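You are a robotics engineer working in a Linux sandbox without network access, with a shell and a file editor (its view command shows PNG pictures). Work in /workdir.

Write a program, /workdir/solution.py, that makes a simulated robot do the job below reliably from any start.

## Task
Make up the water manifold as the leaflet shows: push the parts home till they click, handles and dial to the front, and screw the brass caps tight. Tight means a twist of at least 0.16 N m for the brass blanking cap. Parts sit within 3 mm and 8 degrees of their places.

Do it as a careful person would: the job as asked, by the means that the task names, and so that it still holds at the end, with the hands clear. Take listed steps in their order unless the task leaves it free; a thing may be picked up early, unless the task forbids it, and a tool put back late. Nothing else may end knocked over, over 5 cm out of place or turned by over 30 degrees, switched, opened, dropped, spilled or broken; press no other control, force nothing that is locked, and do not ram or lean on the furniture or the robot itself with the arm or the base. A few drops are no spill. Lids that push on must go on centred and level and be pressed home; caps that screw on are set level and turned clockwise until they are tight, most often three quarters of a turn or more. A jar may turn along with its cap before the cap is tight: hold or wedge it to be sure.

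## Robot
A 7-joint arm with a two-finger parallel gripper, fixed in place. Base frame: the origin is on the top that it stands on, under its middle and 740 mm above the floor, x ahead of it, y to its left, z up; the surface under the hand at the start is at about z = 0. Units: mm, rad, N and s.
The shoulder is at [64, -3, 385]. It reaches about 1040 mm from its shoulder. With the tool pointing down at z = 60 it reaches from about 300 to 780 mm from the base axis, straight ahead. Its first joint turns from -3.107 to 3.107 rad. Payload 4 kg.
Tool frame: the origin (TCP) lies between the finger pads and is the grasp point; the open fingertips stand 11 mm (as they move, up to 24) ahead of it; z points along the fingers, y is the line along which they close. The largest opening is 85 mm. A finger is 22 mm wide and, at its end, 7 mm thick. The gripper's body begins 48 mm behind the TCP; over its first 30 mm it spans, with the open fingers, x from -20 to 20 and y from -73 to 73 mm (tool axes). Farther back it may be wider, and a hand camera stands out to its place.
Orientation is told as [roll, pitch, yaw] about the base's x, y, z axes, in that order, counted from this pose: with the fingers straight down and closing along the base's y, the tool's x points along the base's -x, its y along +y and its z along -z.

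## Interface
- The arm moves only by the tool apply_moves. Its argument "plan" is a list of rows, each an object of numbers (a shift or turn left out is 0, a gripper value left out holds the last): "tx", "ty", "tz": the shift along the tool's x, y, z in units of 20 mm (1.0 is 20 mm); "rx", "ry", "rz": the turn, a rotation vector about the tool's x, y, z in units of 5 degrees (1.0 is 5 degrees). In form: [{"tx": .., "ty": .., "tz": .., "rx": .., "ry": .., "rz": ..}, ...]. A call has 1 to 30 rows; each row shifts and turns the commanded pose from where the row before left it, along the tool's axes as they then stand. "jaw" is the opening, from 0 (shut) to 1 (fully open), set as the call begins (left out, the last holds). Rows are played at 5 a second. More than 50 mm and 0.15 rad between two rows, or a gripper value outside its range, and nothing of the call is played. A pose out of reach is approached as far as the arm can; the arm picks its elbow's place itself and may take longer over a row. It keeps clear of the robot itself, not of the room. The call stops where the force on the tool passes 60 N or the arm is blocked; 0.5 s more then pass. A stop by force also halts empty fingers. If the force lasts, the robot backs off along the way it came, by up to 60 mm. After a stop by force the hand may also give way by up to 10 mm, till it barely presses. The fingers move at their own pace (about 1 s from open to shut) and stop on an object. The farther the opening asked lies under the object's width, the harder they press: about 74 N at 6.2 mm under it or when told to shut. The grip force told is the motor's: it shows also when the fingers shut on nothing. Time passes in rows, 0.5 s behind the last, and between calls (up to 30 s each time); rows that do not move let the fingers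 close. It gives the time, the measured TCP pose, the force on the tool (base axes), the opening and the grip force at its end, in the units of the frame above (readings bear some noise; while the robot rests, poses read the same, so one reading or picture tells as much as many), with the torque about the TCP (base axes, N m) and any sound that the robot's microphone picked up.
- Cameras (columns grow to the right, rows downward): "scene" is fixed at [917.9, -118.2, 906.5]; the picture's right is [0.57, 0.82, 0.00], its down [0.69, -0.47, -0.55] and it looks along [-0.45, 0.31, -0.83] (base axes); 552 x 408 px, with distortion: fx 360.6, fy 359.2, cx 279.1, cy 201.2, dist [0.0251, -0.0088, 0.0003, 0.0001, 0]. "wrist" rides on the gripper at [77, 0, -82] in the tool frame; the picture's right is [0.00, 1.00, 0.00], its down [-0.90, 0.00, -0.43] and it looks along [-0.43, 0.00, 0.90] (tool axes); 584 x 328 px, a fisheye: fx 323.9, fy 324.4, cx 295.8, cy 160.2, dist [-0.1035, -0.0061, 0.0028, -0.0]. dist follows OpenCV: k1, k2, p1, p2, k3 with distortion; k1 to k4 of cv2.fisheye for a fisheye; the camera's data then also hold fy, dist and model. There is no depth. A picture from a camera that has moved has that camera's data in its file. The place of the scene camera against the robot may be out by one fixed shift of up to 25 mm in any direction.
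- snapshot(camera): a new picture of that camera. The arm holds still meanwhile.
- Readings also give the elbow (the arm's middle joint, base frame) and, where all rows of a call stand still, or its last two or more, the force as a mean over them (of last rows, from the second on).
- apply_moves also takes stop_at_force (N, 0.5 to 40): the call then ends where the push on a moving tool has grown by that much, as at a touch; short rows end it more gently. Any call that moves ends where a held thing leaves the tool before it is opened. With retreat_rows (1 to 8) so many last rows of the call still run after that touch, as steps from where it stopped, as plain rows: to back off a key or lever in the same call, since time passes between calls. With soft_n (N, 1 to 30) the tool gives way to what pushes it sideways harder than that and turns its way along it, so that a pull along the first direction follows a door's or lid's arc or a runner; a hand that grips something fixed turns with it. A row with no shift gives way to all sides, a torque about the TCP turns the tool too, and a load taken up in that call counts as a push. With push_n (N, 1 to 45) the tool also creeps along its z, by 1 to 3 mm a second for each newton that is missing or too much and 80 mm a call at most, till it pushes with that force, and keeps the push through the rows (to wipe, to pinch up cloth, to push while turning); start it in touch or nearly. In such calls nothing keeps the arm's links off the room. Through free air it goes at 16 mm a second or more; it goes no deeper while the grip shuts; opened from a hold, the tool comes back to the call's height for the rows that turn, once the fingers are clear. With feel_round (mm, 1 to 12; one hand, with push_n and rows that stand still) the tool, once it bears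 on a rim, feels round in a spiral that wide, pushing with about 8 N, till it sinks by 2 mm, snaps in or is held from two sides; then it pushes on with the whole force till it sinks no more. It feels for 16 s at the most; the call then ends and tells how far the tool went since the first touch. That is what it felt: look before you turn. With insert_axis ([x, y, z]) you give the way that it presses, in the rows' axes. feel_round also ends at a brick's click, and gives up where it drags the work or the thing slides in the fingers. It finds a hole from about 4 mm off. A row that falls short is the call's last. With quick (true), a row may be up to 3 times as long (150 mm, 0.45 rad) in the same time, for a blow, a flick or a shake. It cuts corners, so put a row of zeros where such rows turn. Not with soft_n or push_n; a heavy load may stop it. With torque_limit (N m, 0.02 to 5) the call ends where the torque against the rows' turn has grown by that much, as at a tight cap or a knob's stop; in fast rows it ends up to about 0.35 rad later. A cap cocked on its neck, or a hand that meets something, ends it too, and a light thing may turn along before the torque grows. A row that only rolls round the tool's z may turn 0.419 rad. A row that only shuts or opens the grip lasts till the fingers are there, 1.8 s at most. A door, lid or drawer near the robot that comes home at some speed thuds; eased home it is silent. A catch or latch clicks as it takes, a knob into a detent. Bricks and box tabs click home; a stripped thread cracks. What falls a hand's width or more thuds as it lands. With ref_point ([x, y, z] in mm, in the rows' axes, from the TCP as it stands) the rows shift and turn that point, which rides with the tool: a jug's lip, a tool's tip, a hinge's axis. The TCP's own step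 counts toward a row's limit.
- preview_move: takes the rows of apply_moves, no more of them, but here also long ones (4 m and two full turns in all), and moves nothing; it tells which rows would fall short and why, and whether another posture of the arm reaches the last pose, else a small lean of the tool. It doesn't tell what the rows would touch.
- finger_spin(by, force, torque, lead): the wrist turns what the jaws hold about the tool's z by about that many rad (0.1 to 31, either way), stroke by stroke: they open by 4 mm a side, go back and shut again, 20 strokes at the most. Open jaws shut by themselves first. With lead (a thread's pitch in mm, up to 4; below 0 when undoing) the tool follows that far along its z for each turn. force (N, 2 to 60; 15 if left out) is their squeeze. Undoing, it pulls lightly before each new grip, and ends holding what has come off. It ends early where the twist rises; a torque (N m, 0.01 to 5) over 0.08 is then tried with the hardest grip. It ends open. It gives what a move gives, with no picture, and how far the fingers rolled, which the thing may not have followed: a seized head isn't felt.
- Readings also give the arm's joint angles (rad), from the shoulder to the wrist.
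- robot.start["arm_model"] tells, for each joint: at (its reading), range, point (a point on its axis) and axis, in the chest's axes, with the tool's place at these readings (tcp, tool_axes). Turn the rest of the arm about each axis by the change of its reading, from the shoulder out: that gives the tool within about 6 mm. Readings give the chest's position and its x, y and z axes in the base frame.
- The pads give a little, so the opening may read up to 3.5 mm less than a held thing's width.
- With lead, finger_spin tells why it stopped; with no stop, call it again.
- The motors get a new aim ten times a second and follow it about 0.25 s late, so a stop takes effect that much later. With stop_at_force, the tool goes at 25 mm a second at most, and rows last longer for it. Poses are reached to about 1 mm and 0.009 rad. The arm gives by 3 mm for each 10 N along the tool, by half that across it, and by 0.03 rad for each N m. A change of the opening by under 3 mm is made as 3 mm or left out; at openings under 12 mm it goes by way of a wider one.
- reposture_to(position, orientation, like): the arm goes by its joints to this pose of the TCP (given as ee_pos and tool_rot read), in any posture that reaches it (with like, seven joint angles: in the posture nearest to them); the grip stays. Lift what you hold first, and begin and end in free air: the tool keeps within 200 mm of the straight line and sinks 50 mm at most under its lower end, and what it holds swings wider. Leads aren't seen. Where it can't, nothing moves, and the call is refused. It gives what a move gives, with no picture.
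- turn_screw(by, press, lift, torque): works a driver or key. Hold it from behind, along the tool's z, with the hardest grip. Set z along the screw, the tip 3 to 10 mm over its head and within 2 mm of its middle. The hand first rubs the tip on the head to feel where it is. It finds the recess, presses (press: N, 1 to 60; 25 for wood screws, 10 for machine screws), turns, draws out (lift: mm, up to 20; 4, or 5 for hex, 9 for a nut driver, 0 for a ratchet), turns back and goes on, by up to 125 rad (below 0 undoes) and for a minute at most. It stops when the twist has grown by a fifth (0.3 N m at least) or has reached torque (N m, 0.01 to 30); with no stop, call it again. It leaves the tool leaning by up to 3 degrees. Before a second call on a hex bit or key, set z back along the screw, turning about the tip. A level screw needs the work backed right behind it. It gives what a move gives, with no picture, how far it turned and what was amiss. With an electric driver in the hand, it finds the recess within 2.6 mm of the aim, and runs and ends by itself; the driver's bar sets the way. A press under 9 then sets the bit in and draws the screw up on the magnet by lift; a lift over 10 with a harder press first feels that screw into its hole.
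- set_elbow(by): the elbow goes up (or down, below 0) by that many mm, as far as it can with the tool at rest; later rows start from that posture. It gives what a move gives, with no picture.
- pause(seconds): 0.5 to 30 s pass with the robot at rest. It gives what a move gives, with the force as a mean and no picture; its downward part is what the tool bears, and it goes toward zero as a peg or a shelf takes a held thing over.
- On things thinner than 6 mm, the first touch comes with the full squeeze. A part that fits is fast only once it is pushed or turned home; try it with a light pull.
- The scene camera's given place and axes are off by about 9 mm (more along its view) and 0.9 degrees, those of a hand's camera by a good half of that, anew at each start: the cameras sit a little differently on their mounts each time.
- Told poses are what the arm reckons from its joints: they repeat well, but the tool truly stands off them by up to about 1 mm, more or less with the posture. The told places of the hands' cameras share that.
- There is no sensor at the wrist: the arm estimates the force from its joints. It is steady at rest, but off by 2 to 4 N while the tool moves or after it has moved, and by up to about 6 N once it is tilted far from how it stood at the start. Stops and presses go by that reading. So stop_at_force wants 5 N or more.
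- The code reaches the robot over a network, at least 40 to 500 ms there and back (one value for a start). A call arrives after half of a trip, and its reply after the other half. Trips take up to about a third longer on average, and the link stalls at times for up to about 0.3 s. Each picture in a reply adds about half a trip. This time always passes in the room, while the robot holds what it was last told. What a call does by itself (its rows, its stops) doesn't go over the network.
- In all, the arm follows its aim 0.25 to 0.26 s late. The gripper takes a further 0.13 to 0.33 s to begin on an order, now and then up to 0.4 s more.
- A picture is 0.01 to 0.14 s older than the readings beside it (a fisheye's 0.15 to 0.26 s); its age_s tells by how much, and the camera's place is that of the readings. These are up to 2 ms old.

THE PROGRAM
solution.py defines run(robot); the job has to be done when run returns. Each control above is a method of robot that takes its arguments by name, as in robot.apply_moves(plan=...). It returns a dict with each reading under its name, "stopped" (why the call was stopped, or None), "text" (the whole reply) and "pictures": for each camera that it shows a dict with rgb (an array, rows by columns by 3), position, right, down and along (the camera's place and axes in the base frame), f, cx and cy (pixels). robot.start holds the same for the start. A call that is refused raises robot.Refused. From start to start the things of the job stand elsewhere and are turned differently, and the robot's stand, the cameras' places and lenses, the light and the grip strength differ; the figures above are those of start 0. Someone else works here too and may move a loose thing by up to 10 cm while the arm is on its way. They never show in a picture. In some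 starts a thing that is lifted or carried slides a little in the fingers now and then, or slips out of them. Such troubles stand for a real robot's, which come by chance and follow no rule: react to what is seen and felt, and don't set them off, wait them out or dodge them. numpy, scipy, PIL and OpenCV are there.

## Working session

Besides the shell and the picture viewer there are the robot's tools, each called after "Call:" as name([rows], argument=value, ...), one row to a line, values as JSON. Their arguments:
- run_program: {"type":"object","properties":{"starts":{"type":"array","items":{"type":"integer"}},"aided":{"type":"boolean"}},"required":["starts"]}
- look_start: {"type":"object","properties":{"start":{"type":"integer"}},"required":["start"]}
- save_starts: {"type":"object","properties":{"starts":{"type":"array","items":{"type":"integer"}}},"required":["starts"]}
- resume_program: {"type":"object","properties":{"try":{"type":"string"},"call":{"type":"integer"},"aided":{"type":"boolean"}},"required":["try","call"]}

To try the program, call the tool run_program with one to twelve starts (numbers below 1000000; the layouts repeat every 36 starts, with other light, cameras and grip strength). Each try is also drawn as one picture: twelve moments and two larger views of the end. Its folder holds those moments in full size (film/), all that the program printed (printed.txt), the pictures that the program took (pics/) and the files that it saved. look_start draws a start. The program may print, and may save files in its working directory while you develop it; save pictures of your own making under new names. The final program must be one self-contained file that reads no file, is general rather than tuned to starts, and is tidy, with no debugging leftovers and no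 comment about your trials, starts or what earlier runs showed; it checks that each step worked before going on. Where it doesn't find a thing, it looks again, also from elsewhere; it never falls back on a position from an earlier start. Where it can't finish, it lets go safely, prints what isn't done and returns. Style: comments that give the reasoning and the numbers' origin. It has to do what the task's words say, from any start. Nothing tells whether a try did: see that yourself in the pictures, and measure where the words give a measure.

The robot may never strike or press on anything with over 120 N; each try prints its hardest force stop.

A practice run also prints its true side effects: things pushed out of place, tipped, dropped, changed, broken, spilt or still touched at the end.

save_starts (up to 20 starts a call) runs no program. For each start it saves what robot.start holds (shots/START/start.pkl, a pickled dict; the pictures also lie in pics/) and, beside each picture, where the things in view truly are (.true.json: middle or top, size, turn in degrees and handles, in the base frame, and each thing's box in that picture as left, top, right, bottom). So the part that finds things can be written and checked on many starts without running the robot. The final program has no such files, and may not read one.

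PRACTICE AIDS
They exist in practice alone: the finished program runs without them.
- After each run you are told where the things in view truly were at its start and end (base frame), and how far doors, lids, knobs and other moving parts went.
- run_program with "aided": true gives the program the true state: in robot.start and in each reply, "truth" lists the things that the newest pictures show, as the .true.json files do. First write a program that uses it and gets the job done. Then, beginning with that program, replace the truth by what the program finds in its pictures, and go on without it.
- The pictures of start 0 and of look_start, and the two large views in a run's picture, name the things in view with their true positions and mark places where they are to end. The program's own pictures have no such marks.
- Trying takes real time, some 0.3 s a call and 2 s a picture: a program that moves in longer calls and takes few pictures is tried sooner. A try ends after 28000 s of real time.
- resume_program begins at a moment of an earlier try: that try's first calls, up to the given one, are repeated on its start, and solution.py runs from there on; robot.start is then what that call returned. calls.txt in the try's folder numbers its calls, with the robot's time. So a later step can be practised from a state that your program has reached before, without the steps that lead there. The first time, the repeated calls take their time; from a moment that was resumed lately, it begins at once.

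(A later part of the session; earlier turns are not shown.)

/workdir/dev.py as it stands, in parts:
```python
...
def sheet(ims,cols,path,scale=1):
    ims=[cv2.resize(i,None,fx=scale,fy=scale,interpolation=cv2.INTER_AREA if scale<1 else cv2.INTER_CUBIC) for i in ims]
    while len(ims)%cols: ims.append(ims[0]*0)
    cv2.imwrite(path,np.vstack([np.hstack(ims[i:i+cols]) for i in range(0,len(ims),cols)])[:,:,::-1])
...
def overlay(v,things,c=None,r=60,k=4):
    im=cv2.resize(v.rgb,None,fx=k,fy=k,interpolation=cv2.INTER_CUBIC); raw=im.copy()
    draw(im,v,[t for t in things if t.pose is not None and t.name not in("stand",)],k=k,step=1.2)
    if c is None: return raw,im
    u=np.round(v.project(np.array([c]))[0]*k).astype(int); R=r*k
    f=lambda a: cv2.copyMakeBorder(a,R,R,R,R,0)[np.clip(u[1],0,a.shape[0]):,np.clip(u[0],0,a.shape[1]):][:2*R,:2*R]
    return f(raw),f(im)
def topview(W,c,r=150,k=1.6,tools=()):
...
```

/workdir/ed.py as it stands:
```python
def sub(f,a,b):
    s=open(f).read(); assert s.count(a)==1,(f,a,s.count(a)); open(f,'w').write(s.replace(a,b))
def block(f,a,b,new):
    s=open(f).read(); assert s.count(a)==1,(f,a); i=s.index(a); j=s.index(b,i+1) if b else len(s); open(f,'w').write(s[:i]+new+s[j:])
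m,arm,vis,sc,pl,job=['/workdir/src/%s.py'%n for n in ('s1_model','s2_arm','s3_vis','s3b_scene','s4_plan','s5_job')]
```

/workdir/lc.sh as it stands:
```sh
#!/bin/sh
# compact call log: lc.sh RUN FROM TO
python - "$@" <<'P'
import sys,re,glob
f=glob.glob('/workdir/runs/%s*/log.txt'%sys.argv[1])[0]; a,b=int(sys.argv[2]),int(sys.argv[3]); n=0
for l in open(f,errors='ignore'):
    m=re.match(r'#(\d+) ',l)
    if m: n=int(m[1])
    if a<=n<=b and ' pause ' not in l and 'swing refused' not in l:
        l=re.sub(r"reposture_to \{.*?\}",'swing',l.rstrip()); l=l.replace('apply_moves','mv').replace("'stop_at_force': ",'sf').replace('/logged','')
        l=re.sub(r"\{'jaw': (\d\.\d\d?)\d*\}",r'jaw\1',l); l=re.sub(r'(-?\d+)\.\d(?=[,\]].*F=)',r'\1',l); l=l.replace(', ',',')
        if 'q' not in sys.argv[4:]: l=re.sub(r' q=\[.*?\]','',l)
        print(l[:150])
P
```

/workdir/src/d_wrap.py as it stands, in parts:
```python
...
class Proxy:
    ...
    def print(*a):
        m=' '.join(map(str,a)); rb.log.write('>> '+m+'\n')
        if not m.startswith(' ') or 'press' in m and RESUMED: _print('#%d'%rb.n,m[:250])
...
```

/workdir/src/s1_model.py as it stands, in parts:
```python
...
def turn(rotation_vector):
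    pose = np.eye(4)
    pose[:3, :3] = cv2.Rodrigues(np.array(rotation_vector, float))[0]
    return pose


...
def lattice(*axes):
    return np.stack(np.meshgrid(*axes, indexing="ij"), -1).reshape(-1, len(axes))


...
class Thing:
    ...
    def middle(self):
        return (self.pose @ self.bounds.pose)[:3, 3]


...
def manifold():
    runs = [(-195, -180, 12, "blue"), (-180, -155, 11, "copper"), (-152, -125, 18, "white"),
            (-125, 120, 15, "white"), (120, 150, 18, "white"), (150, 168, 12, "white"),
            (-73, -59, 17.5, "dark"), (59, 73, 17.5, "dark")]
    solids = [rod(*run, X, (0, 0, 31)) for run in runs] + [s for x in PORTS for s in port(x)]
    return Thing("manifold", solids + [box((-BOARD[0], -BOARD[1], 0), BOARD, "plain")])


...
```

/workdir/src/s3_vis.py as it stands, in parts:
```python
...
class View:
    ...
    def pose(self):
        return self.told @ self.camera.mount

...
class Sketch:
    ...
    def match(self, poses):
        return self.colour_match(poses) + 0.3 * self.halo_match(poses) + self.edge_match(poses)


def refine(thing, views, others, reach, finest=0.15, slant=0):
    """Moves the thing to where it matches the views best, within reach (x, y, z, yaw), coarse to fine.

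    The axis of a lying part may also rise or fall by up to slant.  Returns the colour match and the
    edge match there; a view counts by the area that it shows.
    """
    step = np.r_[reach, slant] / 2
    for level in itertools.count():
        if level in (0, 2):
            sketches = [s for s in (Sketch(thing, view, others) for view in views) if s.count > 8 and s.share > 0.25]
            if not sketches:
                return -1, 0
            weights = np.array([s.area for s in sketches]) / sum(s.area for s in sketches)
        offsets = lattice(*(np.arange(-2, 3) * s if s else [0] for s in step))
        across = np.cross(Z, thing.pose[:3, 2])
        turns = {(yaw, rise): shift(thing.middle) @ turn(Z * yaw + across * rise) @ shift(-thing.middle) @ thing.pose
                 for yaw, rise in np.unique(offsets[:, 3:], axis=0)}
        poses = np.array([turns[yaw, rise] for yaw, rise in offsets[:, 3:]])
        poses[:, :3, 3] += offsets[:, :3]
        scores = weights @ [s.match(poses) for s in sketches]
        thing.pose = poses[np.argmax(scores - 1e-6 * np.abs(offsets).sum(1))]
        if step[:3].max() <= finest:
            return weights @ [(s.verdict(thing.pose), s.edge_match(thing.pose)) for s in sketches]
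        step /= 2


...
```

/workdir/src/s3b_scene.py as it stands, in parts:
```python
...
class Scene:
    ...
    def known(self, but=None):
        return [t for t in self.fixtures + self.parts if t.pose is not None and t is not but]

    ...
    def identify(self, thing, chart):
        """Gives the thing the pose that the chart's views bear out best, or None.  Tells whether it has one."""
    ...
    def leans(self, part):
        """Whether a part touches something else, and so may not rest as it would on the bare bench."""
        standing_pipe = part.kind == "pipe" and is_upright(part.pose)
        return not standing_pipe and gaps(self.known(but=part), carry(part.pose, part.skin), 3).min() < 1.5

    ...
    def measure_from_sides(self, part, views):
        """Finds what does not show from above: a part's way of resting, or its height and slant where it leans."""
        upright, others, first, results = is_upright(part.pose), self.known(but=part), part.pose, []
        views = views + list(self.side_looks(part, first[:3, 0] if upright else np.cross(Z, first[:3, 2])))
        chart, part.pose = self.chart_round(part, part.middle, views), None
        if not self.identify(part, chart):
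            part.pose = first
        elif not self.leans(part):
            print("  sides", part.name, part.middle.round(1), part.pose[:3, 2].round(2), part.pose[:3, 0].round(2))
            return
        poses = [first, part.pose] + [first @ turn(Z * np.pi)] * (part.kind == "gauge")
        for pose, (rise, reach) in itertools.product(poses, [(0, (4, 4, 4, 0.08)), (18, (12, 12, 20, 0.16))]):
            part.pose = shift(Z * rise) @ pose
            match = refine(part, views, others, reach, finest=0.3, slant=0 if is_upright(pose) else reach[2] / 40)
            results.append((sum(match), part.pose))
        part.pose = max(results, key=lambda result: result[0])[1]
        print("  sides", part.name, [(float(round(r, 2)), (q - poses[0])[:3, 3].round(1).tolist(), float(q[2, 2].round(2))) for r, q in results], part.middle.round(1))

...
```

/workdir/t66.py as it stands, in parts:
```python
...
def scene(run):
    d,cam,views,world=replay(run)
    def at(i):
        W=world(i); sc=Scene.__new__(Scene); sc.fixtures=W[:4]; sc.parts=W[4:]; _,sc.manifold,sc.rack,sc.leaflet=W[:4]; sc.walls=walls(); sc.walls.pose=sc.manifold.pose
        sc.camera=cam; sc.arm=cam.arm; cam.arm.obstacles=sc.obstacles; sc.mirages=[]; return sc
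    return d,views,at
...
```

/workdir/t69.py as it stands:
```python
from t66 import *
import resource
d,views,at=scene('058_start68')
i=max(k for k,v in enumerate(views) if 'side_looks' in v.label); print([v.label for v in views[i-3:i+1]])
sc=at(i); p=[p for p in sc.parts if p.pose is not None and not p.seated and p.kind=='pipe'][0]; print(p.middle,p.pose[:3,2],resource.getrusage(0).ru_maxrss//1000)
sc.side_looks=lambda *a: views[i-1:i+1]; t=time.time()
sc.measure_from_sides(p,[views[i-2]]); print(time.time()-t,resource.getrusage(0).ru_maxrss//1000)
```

```bash
cd /workdir && python - <<'E'
from ed import *
sub(vis,'''        offsets = lattice(*(np.arange(-2, 3) * s if s else [0] for s in step))
''','''        offsets = lattice(*(np.arange(-2, 3) * s if s else [0] for s in step))
        # Up to three figures change at once, in batches: that bounds the time and the memory.
        offsets = offsets[np.count_nonzero(offsets, axis=1) <= 3]
''')
sub(vis,'''        scores = weights @ [s.match(poses) for s in sketches]
''','''        scores = np.concatenate([weights @ [s.match(poses[i:i + 64]) for s in sketches] for i in range(0, len(poses), 64)])
''')
block(sc,'        if not self.identify(part, chart):\n            part.pose = first','        for pose, (rise, reach) in','''        if self.identify(part, chart) and not self.leans(part):
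            print("  sides", part.name, part.middle.round(1), part.pose[:3, 2].round(2), part.pose[:3, 0].round(2))
            return
        poses = [first] + [first @ turn(Z * np.pi)] * (part.kind == "gauge")
''')
E
export OMP_NUM_THREADS=1 OPENBLAS_NUM_THREADS=1; python t69.py; ./lc.sh 058_start37 726 740 q; ./lc.sh 058_start40 345 358 | grep -v " swing "; grep -a "DROP" runs/058_start38/log.txt; ls runs/058_start38
```

```text
['find_parts/logged', 'look_aslant/logged', 'side_looks/logged', 'side_looks/logged']
[ 267.11 -363.28   19.5 ] [-0.83 -0.56  0.  ] 191
  sides short pipe [(1.44, [-1.8, 0.4, -2.6], 0.02), (1.44, [-1.7, 0.4, -2.6], 0.02)] [ 265.6 -363.2   17.5]
11.828328371047974 241
#726 snapshot 91 measure_leaflet
#729 1766.3 swing p=[358,-241,516] F=[-2.5,1.0,-1.7] w=85.2 q=[-0.7,-0.1,0.2,1.7,-0.3,1.2,0.7]
#731 1768.0 swing p=[322,-251,496] F=[-1.9,0.0,-2.6] w=85.2 q=[-0.9,-0.1,0.1,1.8,-0.3,1.2,0.8]
>> rows instead of a swing [-0.88,-0.14,0.12,1.79,-0.3,1.18,0.8] [-1.03,-0.17,0.09,1.88,-0.33,1.15,0.89]
#733 1770.2 mv2  p=[288,-255,476] F=[-3.3,0.3,-1.9] w=85.2 q=[-1.1,-0.2,-0.0,1.9,-0.4,1.2,0.9]
>> rows instead of a swing [-1.15,-0.17,-0.01,1.88,-0.36,1.15,0.92] [-1.25,-0.21,-0.01,1.97,-0.38,1.12,1.01]
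#737 1772.2 mv2  p=[289,-255,476] F=[-3.4,0.4,-1.7] w=85.2 q=[-1.1,-0.2,-0.0,1.9,-0.4,1.2,0.9]  OUT OF REACH
>> trouble: out of reach
#738 1775.6 swing p=[603,-59,553] F=[-1.3,0.1,-1.8] w=85.2 q=[-0.3,0.3,-0.0,1.1,-0.3,1.4,0.8]
#740 snapshot 92 measure_leaflet
#352 snapshot 51 pick
#353 773.7 mv16 {sf9} p=[337,311,37] F=[1.2,-0.5,-0.2] w=47.2
#354 775.1 mv4 {sf9} p=[336,311,25] F=[0.6,-0.4,-1.3] w=47.2
#355 776.6 mv1 jaw0.0 p=[337,311,25] F=[0.6,-0.4,-0.6] w=31.9
#356 777.8 mv1 jaw0.55 p=[337,311,25] F=[0.4,-0.1,-1.0] w=46.8
#357 779.0 mv3  p=[337,311,115] F=[0.2,0.8,-1.7] w=46.8
>> trouble: the jaws closed to 32 mm,which is not the blue valve
#358 780.1 mv3  p=[337,311,165] F=[-0.4,0.4,-2.7] w=46.8
>> trouble: DROPPED short pipe at [241. 367. 193.]
>> trouble: DROPPED blue valve at [ 30. 492.  48.]
>> trouble: DROPPED red valve at [ 31. 518.  56.]
>> trouble: DROPPED green valve at [299. 378. 193.]
>> trouble: DROPPED coupler at [216. 163. 177.]
calls.txt
film.png
log.txt
printed.txt
solution.py
```

```bash
cd /workdir && export OMP_NUM_THREADS=1 OPENBLAS_NUM_THREADS=1; cat > t70.py <<'E'
from t66 import *
d,views,at=scene('058_start68'); i=len(views)-1
sc=at(i); p=[p for p in sc.parts if p.pose is not None and not p.seated and p.kind=='pipe'][0]
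print((np.linalg.inv(sc.manifold.pose)@p.pose@p.bounds.pose)[:3,3])
ims=[cv2.resize(topview(sc.known(),p.middle,r=150,k=1.6),(480,480))]+[overlay(views[j],[p],p.middle,r=80,k=3)[1] for j in (i-2,i-1,i)]
sheet(ims,2,'v/a.png')
E
python t70.py; ./lc.sh 058_start68 372 420 | grep -v " swing " | tail -22
```

```text
[544.4  211.69   7.5 ]
#394 snapshot 47 look_aslant
>> push short pipe [ 476. -826.   29.] [ 430. -808.   29.]
#395 916.0 mv1 jaw0.0 p=[415,-806,110] F=[-1.6,-0.4,1.4] w=0.0
#397 924.1 mv11 {sf7} p=[476,-825,28] F=[-3.5,0.2,2.3] w=0.0
#398 927.9 mv11 {sf9} p=[429,-807,27] F=[-1.5,-1.6,1.4] w=0.0
#399 929.0 mv1  p=[428,-806,55] F=[-2.9,-1.2,0.9] w=0.0
#400 931.7 mv1 jaw1.0 p=[428,-807,57] F=[-2.3,-0.6,0.4] w=85.2
#403 snapshot 48 look_aslant
>> push short pipe [ 467. -829.   28.] [ 418. -818.   28.]
#404 944.1 mv1 jaw0.0 p=[426,-805,110] F=[-1.4,-0.2,2.0] w=0.0
#406 949.3 mv1  p=[467,-827,53] F=[-2.2,0.0,1.9] w=0.0
#407 953.0 mv10 {sf7} p=[466,-831,30] F=[-1.5,-1.4,0.6] w=0.0
#408 956.1 mv11 {sf9} p=[418,-819,32] F=[-0.9,-0.9,3.7] w=0.0
#409 957.3 mv2  p=[417,-818,59] F=[-0.7,-1.2,0.9] w=0.0
#410 958.4 mv1  p=[417,-819,63] F=[-1.7,-0.3,0.0] w=0.0
#411 960.7 mv1 jaw1.0 p=[417,-819,64] F=[-2.3,-0.9,0.0] w=84.9
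#414 snapshot 49 look_aslant
>> trouble: the hand finds no hold on the short pipe
#415 973.5 mv3  p=[424,-807,160] F=[-2.0,-0.3,1.5] w=84.9
#418 snapshot 50 look_aslant
>> trouble: the hand finds no hold on the short pipe
#419 983.8 mv3  p=[404,-808,161] F=[-2.3,0.0,1.6] w=84.9
```

View /workdir/v/a.png

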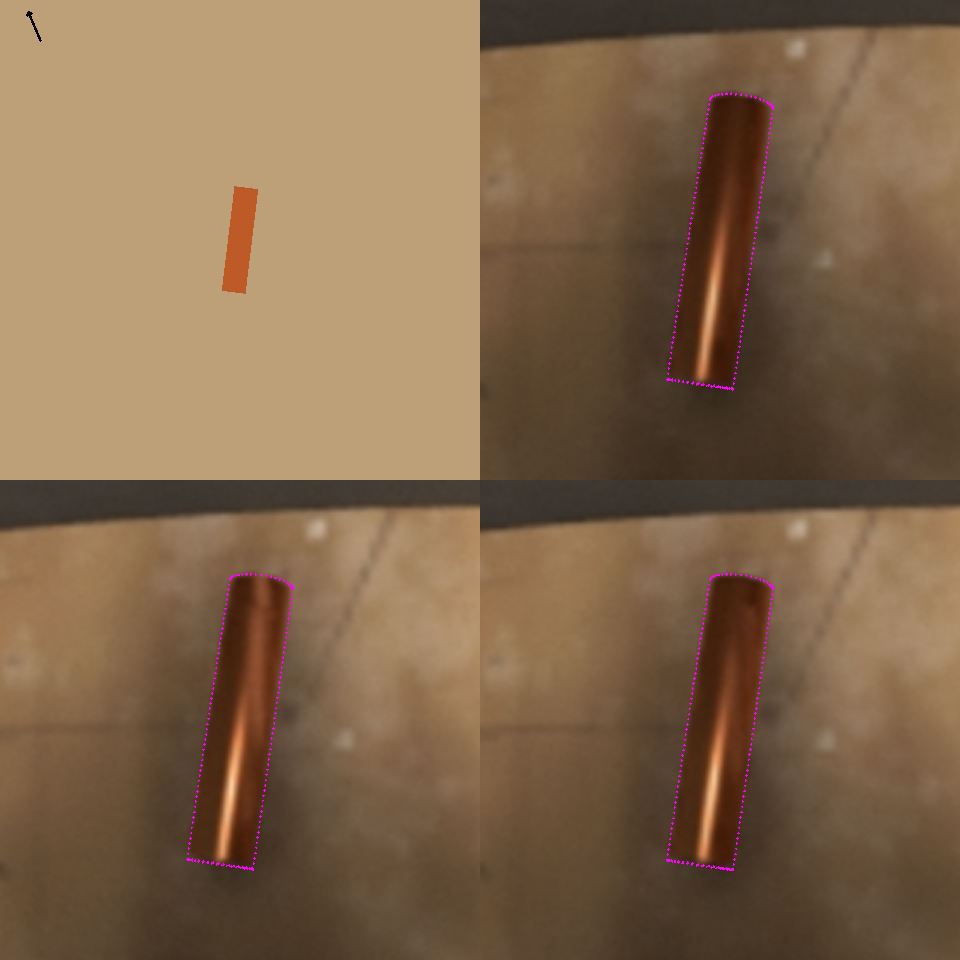

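View /workdir/runs/058_start38/film.png

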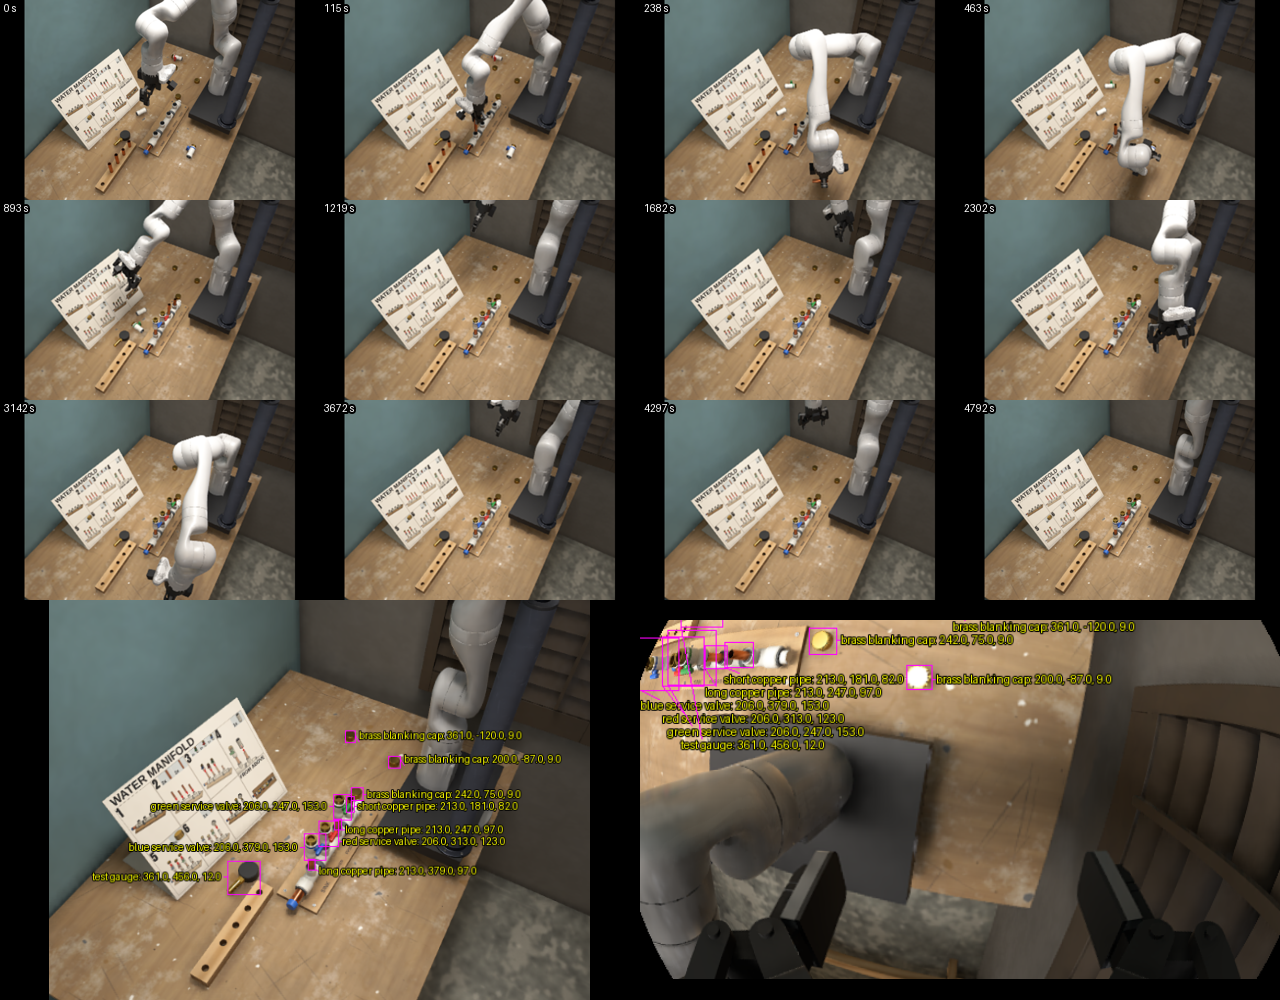

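```bash
cd /workdir; wc -l src/*.py; cat mk.sh; cat src/s1_model.py
```

```text
    25 src/d_drop.py
    52 src/d_gather.py
    31 src/d_proxy.py
    32 src/d_truth.py
    42 src/d_wrap.py
   380 src/s1_model.py
   363 src/s2_arm.py
   401 src/s3_vis.py
   323 src/s3b_scene.py
   294 src/s4_plan.py
   388 src/s5_job.py
  2331 total
#!/bin/sh
cd /workdir && cat src/s1_model.py src/s2_arm.py src/s3_vis.py src/s3b_scene.py src/s4_plan.py src/s5_job.py $1 > solution.py && python -m py_compile solution.py && (python -m pyflakes solution.py 2>/dev/null | head; wc -l solution.py)
"""Makes up the water manifold: pipes, valves, coupler, caps and gauge, in the leaflet's order.

Everything is found in the wrist camera's pictures, by matching small solid models of the
things.  The same models keep the hand clear of the things and say where a part may be held.
Lengths are in mm, forces in N, angles in rad; a pose is a 4 x 4 matrix in the base frame.
"""
import contextlib
import functools
import itertools

import cv2
import numpy as np
from scipy.optimize import least_squares
from scipy.spatial.transform import Rotation

X, Y, Z = np.eye(3)
DEG = np.pi / 180


class Trouble(Exception):
    """A step did not go as planned.  It may be tried again after a new look."""


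class NoWay(Trouble):
    """The arm has no free way to a pose; nothing has moved."""


class Refusal(Trouble):
    """The robot has refused a call; nothing has moved."""


# ---------------------------------------------------------------------------- poses

def unit(v):
    return v / np.linalg.norm(v, axis=-1, keepdims=True)


def wrap(angle):
    return (angle + np.pi) % (2 * np.pi) - np.pi


def shift(v):
    pose = np.eye(4)
    pose[:3, 3] = v
    return pose


def turn(rotation_vector):
    pose = np.eye(4)
    pose[:3, :3] = cv2.Rodrigues(np.array(rotation_vector, float))[0]
    return pose


def frame(origin, z, x):
    """The pose with this z axis whose x axis lies as near to x as it can."""
    z = unit(np.array(z, float))
    x = unit(x - z * (z @ x))
    pose = shift(origin)
    pose[:3, :3] = np.c_[x, np.cross(z, x), z]
    return pose


def on_bench(x, y, yaw):
    return shift([x, y, 0]) @ turn(Z * yaw)


def yaw_of(pose):
    return np.arctan2(pose[1, 0], pose[0, 0])


def heading(yaw):
    return np.array([np.cos(yaw), np.sin(yaw), 0])


def is_upright(pose):
    return abs(pose[2, 2]) > 0.9


def carry(pose, points):
    """Points (n x 3) given in the frame of a pose, or of a stack of poses, in the frame outside."""
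    return points @ np.swapaxes(pose[..., :3, :3], -1, -2) + pose[..., None, :3, 3]


def difference(a, b):
    """Shift and rotation vector from pose a to pose b, in the axes of a."""
    step = np.linalg.inv(a) @ b
    return step[:3, 3], Rotation.from_matrix(step[:3, :3]).as_rotvec()


def straight(a, b, step, angle=0.13):
    """Poses on the straight way from a to b (a left out), at most step and angle apart."""
    move, spin = difference(a, b)
    n = int(max(1, np.ceil(np.linalg.norm(move) / step), np.ceil(np.linalg.norm(spin) / angle)))
    return [a @ shift(move * i / n) @ turn(spin * i / n) for i in range(1, n + 1)]


def spaced(low, high, step):
    return np.linspace(low, high, int(np.ceil((high - low) / step)) + 1)


def lattice(*axes):
    return np.stack(np.meshgrid(*axes, indexing="ij"), -1).reshape(-1, len(axes))


# ---------------------------------------------------------------------------- solids

class Solid:
    """A box, or a cylinder about its z axis, with its half sizes and its colour class.

    Of a "plain" solid only the outline is matched in pictures, and of one without a colour nothing.
    """

    def __init__(self, pose, half, colour=None, is_round=False):
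        self.pose, self.half = pose, np.array(half, float)
        self.colour, self.is_round = colour, is_round

    def distance(self, points):
        """Signed distance of points from the surface, negative inside."""
        p = np.abs((points - self.pose[:3, 3]) @ self.pose[:3, :3])
        if self.is_round:
            over = [np.hypot(p[..., 0], p[..., 1]) - self.half[0], p[..., 2] - self.half[2]]
        else:
            over = [p[..., i] - self.half[i] for i in range(3)]
        return np.sqrt(sum(np.maximum(o, 0) ** 2 for o in over)) + np.minimum(np.maximum.reduce(over), 0)

    def entry(self, eye, rays, grow=0):
        """How far along each ray from the eye the solid begins; inf where the ray misses it."""
        eye, rays = (eye - self.pose[:3, 3]) @ self.pose[:3, :3], rays @ self.pose[:3, :3] + 1e-9
        half = self.half + grow
        one, other = (-half - eye) / rays, (half - eye) / rays
        near, far = np.minimum(one, other).max(-1), np.maximum(one, other).min(-1)
        if self.is_round:
            flat = rays[:, 0] ** 2 + rays[:, 1] ** 2
            middle = -(rays[:, :2] @ eye[:2]) / flat
            chord = np.sqrt(np.maximum(middle ** 2 + (half[0] ** 2 - eye[:2] @ eye[:2]) / flat, 0))
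            near, far = np.maximum(near, middle - chord), np.minimum(far, middle + chord)
        return np.where((near < far) & (near > 0), near, np.inf)

    def skin(self, step):
        """Points on the surface, about step apart."""
        x, y, z = (spaced(-h, h, step) for h in self.half)
        if self.is_round:
            around = spaced(0, 2 * np.pi, min(step / self.half[0], 0.8))[1:]
            r, a, h = lattice(spaced(0, self.half[0], step), around, z).T
            points = np.c_[r * np.cos(a), r * np.sin(a), h]
        else:
            points = lattice(x, y, z)
        points = carry(self.pose, np.unique(points.round(3), axis=0))
        return points[self.distance(points) > -0.01]

    def outline(self, eye, step):
        """Points on the edges that may show from the eye, and the edges' directions there."""
        lines = []
        if self.is_round:
            r, h = self.half[0], self.half[2]
            around = spaced(0, 2 * np.pi, min(step / r, 0.4))[1:]
            ring = np.c_[np.cos(around), np.sin(around), 0 * around]
            lines += [(r * ring + Z * end, np.cross(Z, ring)) for end in (-h, h)]
            eye = (eye - self.pose[:3, 3]) @ self.pose[:3, :3]
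            if np.hypot(*eye[:2]) > r:
                for side in (-1, 1):
                    a = np.arctan2(eye[1], eye[0]) + side * np.arccos(r / np.hypot(*eye[:2]))
                    lines.append((lattice([r * np.cos(a)], [r * np.sin(a)], spaced(-h, h, step)), Z))
        else:
            for along in range(3):
                axes = [spaced(-h, h, step) if i == along else (-h, h) for i, h in enumerate(self.half)]
                lines.append((lattice(*axes), np.eye(3)[along]))
        points = np.concatenate([p for p, _ in lines])
        tangents = np.concatenate([np.broadcast_to(t, p.shape) for p, t in lines])
        return carry(self.pose, points), tangents @ self.pose[:3, :3].T


def box(low, high, colour=None):
    low, high = np.array(low, float), np.array(high, float)
    return Solid(shift((low + high) / 2), (high - low) / 2, colour)


def rod(start, end, radius, colour=None, axis=Z, at=(0, 0, 0)):
    """A cylinder that runs from start to end along a main axis through the point at."""
    pose = frame(np.array(at) + axis * (start + end) / 2, axis, np.roll(axis, 1))
    return Solid(pose, (radius, radius, (end - start) / 2), colour, True)


class Thing:
    """Solids that move together.  The pose is None while it is not known.

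    A thing of the kind "room" is only space that the hand keeps out of; it hides nothing.
    """

    def __init__(self, name, solids, pose=None, kind="fixture"):
        self.name, self.solids, self.pose, self.kind = name, solids, pose, kind
        corners = np.concatenate([carry(s.pose, lattice(*zip(-s.half, s.half))) for s in solids])
        self.bounds = box(corners.min(0), corners.max(0))

    def distance(self, points):
        """Signed distance of points that are given in the thing's own frame."""
        return np.minimum.reduce([s.distance(points) for s in self.solids])

    def gap(self, points, limit):
        """Distance of base frame points from the thing, told up to limit."""
        local = (points - self.pose[:3, 3]) @ self.pose[:3, :3]
        near = (np.abs(local - self.bounds.pose[:3, 3]) < self.bounds.half + limit).all(-1)
        gaps = np.full(near.shape, float(limit))
        if near.any():
            gaps[near] = np.minimum(self.distance(local[near]), limit)
        return gaps

    def entry(self, eye, rays, grow=0):
        """How far along each ray from the eye, both in the base frame, the thing begins."""
        eye, rays = (eye - self.pose[:3, 3]) @ self.pose[:3, :3], rays @ self.pose[:3, :3]
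        depth = np.full(len(rays), np.inf)
        inside = self.bounds.distance(eye) < 2 * grow + 1
        near = np.isfinite(self.bounds.entry(eye, rays, grow)) | inside
        if near.any():
            depth[near] = np.minimum.reduce([s.entry(eye, rays[near], grow) for s in self.solids])
        return depth

    @property
    def middle(self):
        return (self.pose @ self.bounds.pose)[:3, 3]


def gaps(things, points, limit):
    return np.minimum.reduce([np.full(points.shape[:-1], float(limit))] + [t.gap(points, limit) for t in things])


def in_sight(points, eye, things, slack=1):
    """Which of the points no thing hides from the eye."""
    rays, free = unit(points - eye), np.ones(len(points), bool)
    for thing in things:
        if thing.kind != "room":
            free &= thing.entry(eye, rays) > np.linalg.norm(points - eye, axis=1) - slack
    return free


# ---------------------------------------------------------------------------- the kit
# All sizes are the things' own, measured in close pictures.  A part's frame has its origin in
# the middle of the end that goes on first, z along its axis and x towards its handle or dial.

def standing(height=0):
    return shift(Z * height)


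def upside_down(length):
    return shift(Z * length) @ turn(X * np.pi)


def lying(length, height, roll=0, slant=0):
    """The part's axis runs along x, with its middle at this height; at roll 0 its front looks along y."""
    level = frame(-X * length / 2, X, np.array([0, np.cos(roll * DEG), np.sin(roll * DEG)]))
    return shift(Z * height) @ turn(-Y * slant * DEG) @ level


class Part(Thing):
    """A loose part.  rests names the ways in which it can rest on the bench.

    pinches tell where it can be held across while it lies, the best place first, as (place along
    the axis, width there, how far the middle of that width lies to the front).  top_hold is (width,
    how far the fingertips reach down from the upper end).
    """

    def __init__(self, kind, name, solids, length, rests, pinches, top_hold):
        super().__init__(name, solids, kind=kind)
        self.length, self.rests = length, rests
        self.pinches, self.top_hold = pinches, top_hold
        self.has_front = kind in ("valve", "gauge")
        self.reversible = kind in ("pipe", "coupler")
        # It is only set down in ways in which it cannot topple.
        rolls = {"valve": (0,), "gauge": (0, 180)}.get(kind, range(0, 360, 15))
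        self.handy = [rest @ turn(Z * roll * DEG) for rest in rests.values() if not is_upright(rest) for roll in rolls]
        self.handy += [standing()] * (kind == "cap")
        self.skin = np.concatenate([s.skin(7) for s in solids])
        self.place = None           # where it belongs: its port's x and the height of its foot
        self.seat = None            # its pose there, with its front to the front
        self.base = None            # for a cap, the valve that it goes on
        self.seated = False         # it has been put there, if only loosely
        self.turned = 0             # for a cap, how far it has been screwed on


def pipe(name, length):
    # Its ends show a dark bore in a glinting rim.
    solids = [rod(0, 0.1, 7.5, "plain"), rod(0.1, length - 0.1, 7.5, "copper"), rod(length - 0.1, length, 7.5, "plain")]
    pinches = [(length - 20, 15, 0), (length / 2, 15, 0), (length - 2, 15, 0)]
    rests = {"lying": lying(length, 7.5), "standing": standing()}
    return Part("pipe", name, solids, length, rests, pinches, (15, 24))


def valve(colour):
    # Its flat brass end mirrors the lamps, so that may show in any colour.
    solids = [rod(0.8, 3.3, 10.5, "dark"), rod(3.3, 19, 13.5, "white"), rod(19, 48, 12.7, "white"),
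              rod(48, 53.5, 13, colour), rod(53.5, 57.5, 14, "white"), rod(57.5, 67.9, 12.2, "brass"),
              rod(67.9, 68, 12.2, "plain"), rod(12, 18.5, 7.3, colour, X, (0, 0, 40.5)),
              box((18.5, -15.3, 35), (26, 15.3, 46), colour)]
    # It rolls until one end of its lever meets the bench.  On the lever's flat it may tip either way.
    rests = {"lying": lying(68, 13.8, 3), "rolled over": lying(68, 13.8, 177),
             "standing": standing(), "upside down": upside_down(68), "on its lever": lying(68, 26, -90),
             "tipped to its foot": lying(68, 23.8, -90, 21.5), "tipped to its thread": lying(68, 28.4, -90, -32)}
    return Part("valve", colour + " valve", solids, 68, rests, [(40.5, 41, 6.5), (18, 27, 0), (5, 27, 0), (62, 28, 0)], (24, 9.5))


def coupler():
    solids = [rod(0, 3, 10.8, "dark"), rod(3, 53, 13, "white"), rod(53, 56, 10.8, "dark")]
    rests = {"lying": lying(56, 13.5), "standing": standing()}
    return Part("coupler", "coupler", solids, 56, rests, [(28, 26, 0), (42, 27, 0), (53, 27, 0)], (27, 20))


def cap():
    rests = {"standing": standing(), "upside down": upside_down(18), "lying": lying(18, 16)}
    # Its ribbed side is chamfered down to a flat top.
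    solids = [rod(0, 16, 15.5, "polished"), rod(16, 18, 13.7, "polished")]
    return Part("cap", "cap", solids, 18, rests, [(11, 32, 0), (2, 32, 0), (16, 32, 0)], (32, 12.5))


def gauge():
    solids = [rod(0, 36, 7.5, "brass"), rod(36, 47, 9, "brass"), rod(-12, 11.5, 25, "dark", X, (0, 0, 71)),
              rod(11.5, 12, 22, "dial", X, (0, 0, 71))]
    # On its rim it slants by 14.4 degrees, down to where the end of its stem meets the bench.
    rests = {"lying": lying(96, 12, -90), "dial up": lying(96, 12, 90), "standing": standing(),
             "on its rim": lying(96, 19.2, 0, 14.4)}
    return Part("gauge", "gauge", solids, 96, rests, [(71, 50, 0), (23, 15, 0), (12, 15, 0), (3, 15, 0)], (24, 36))


# The manifold's frame has its origin on the bench under the middle of the board; x runs from
# the blue inlet to the far end, and y away from the labels, so that -y is the front.
BOARD = (170, 55, 12)       # half its length, half its width, its thickness
PORTS = (-99, -33, 33, 99)
PORT_FLOOR, PORT_MOUTH = 49, 72
SOCKET_DEPTH = 26           # of the valves and the coupler
CAP_SET, CAP_TRAVEL = 5, 7  # a cap set on a valve overlaps its thread by 5, and screws down 7 more
PITCH = 2


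def port(x):
    return [rod(31, PORT_MOUTH - 2.5, 13.5, "white", at=(x, 0, 0)),
            rod(PORT_MOUTH - 2.5, PORT_MOUTH, 11, "dark", at=(x, 0, 0)),
            rod(PORT_MOUTH - 0.1, PORT_MOUTH, 8, "dark", at=(x, 0, 0))]


def manifold():
    runs = [(-195, -180, 12, "blue"), (-180, -155, 11, "copper"), (-152, -125, 18, "white"),
            (-125, 120, 15, "white"), (120, 150, 18, "white"), (150, 168, 12, "white"),
            (-73, -59, 17.5, "dark"), (59, 73, 17.5, "dark")]
    solids = [rod(*run, X, (0, 0, 31)) for run in runs] + [s for x in PORTS for s in port(x)]
    return Thing("manifold", solids + [box((-BOARD[0], -BOARD[1], 0), BOARD, "plain")])


# The pipes' rack is screwed down beside the board; a pipe's foot stands 6 above the bench in it.
RACK_HOLES = [(-291.5 + 48 * i, 85, 6) for i in range(-2, 3)]
BENCH = ((-590, -310, 0), (560, 400, 0))        # the bench's top without a rim of 25


def rack():
    return Thing("rack", [box((-411.5, 62, 0), (-171.5, 108, 28), "plain")])


def leaflet():
    """An A3 card that leans back by 30 degrees on two gussets; the origin lies under its middle."""
    foot, ridge = np.array([0, -96, 0]), np.array([0, 57, 265])
    card = Solid(frame((foot + ridge) / 2, ridge - foot, X), (210, 1, 153), "white")
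    steps = [box((-208, -94 + 0.577 * (z + 30), z), (208, 96 - 0.147 * z, z + 30)) for z in range(0, 240, 30)]
    return Thing("leaflet", [card] + steps)


def stand():
    """The robot's own pedestal, plate, first link and pole.  It will not come within 6 mm of the plate."""
    solids = [rod(0, 72, 102, at=(10, 0, 0)), box((-111, -133, 66), (124, 226, 104)),
              rod(98, 440, 55, at=(60, 0, 0)), rod(98, 112, 47, at=(-58, 175, 0)),
              rod(98, 1400, 32, at=(-58, 175, 0))]
    return Thing("stand", solids, np.eye(4))


def walls():
    """The wall behind the bench and the shutters at its far end, in the manifold's frame."""
    solids = [box((-1500, 445, -100), (1500, 900, 1800)), box((595, -1500, -100), (1100, 900, 1800))]
    return Thing("walls", solids, kind="room")


def floor_space(height):
    """All room up to a height, for the time in which a thing that may be so high has not been found."""
    return Thing("floor space", [box((-1500, -1500, -100), (1500, 1500, height))], np.eye(4), "room")
```

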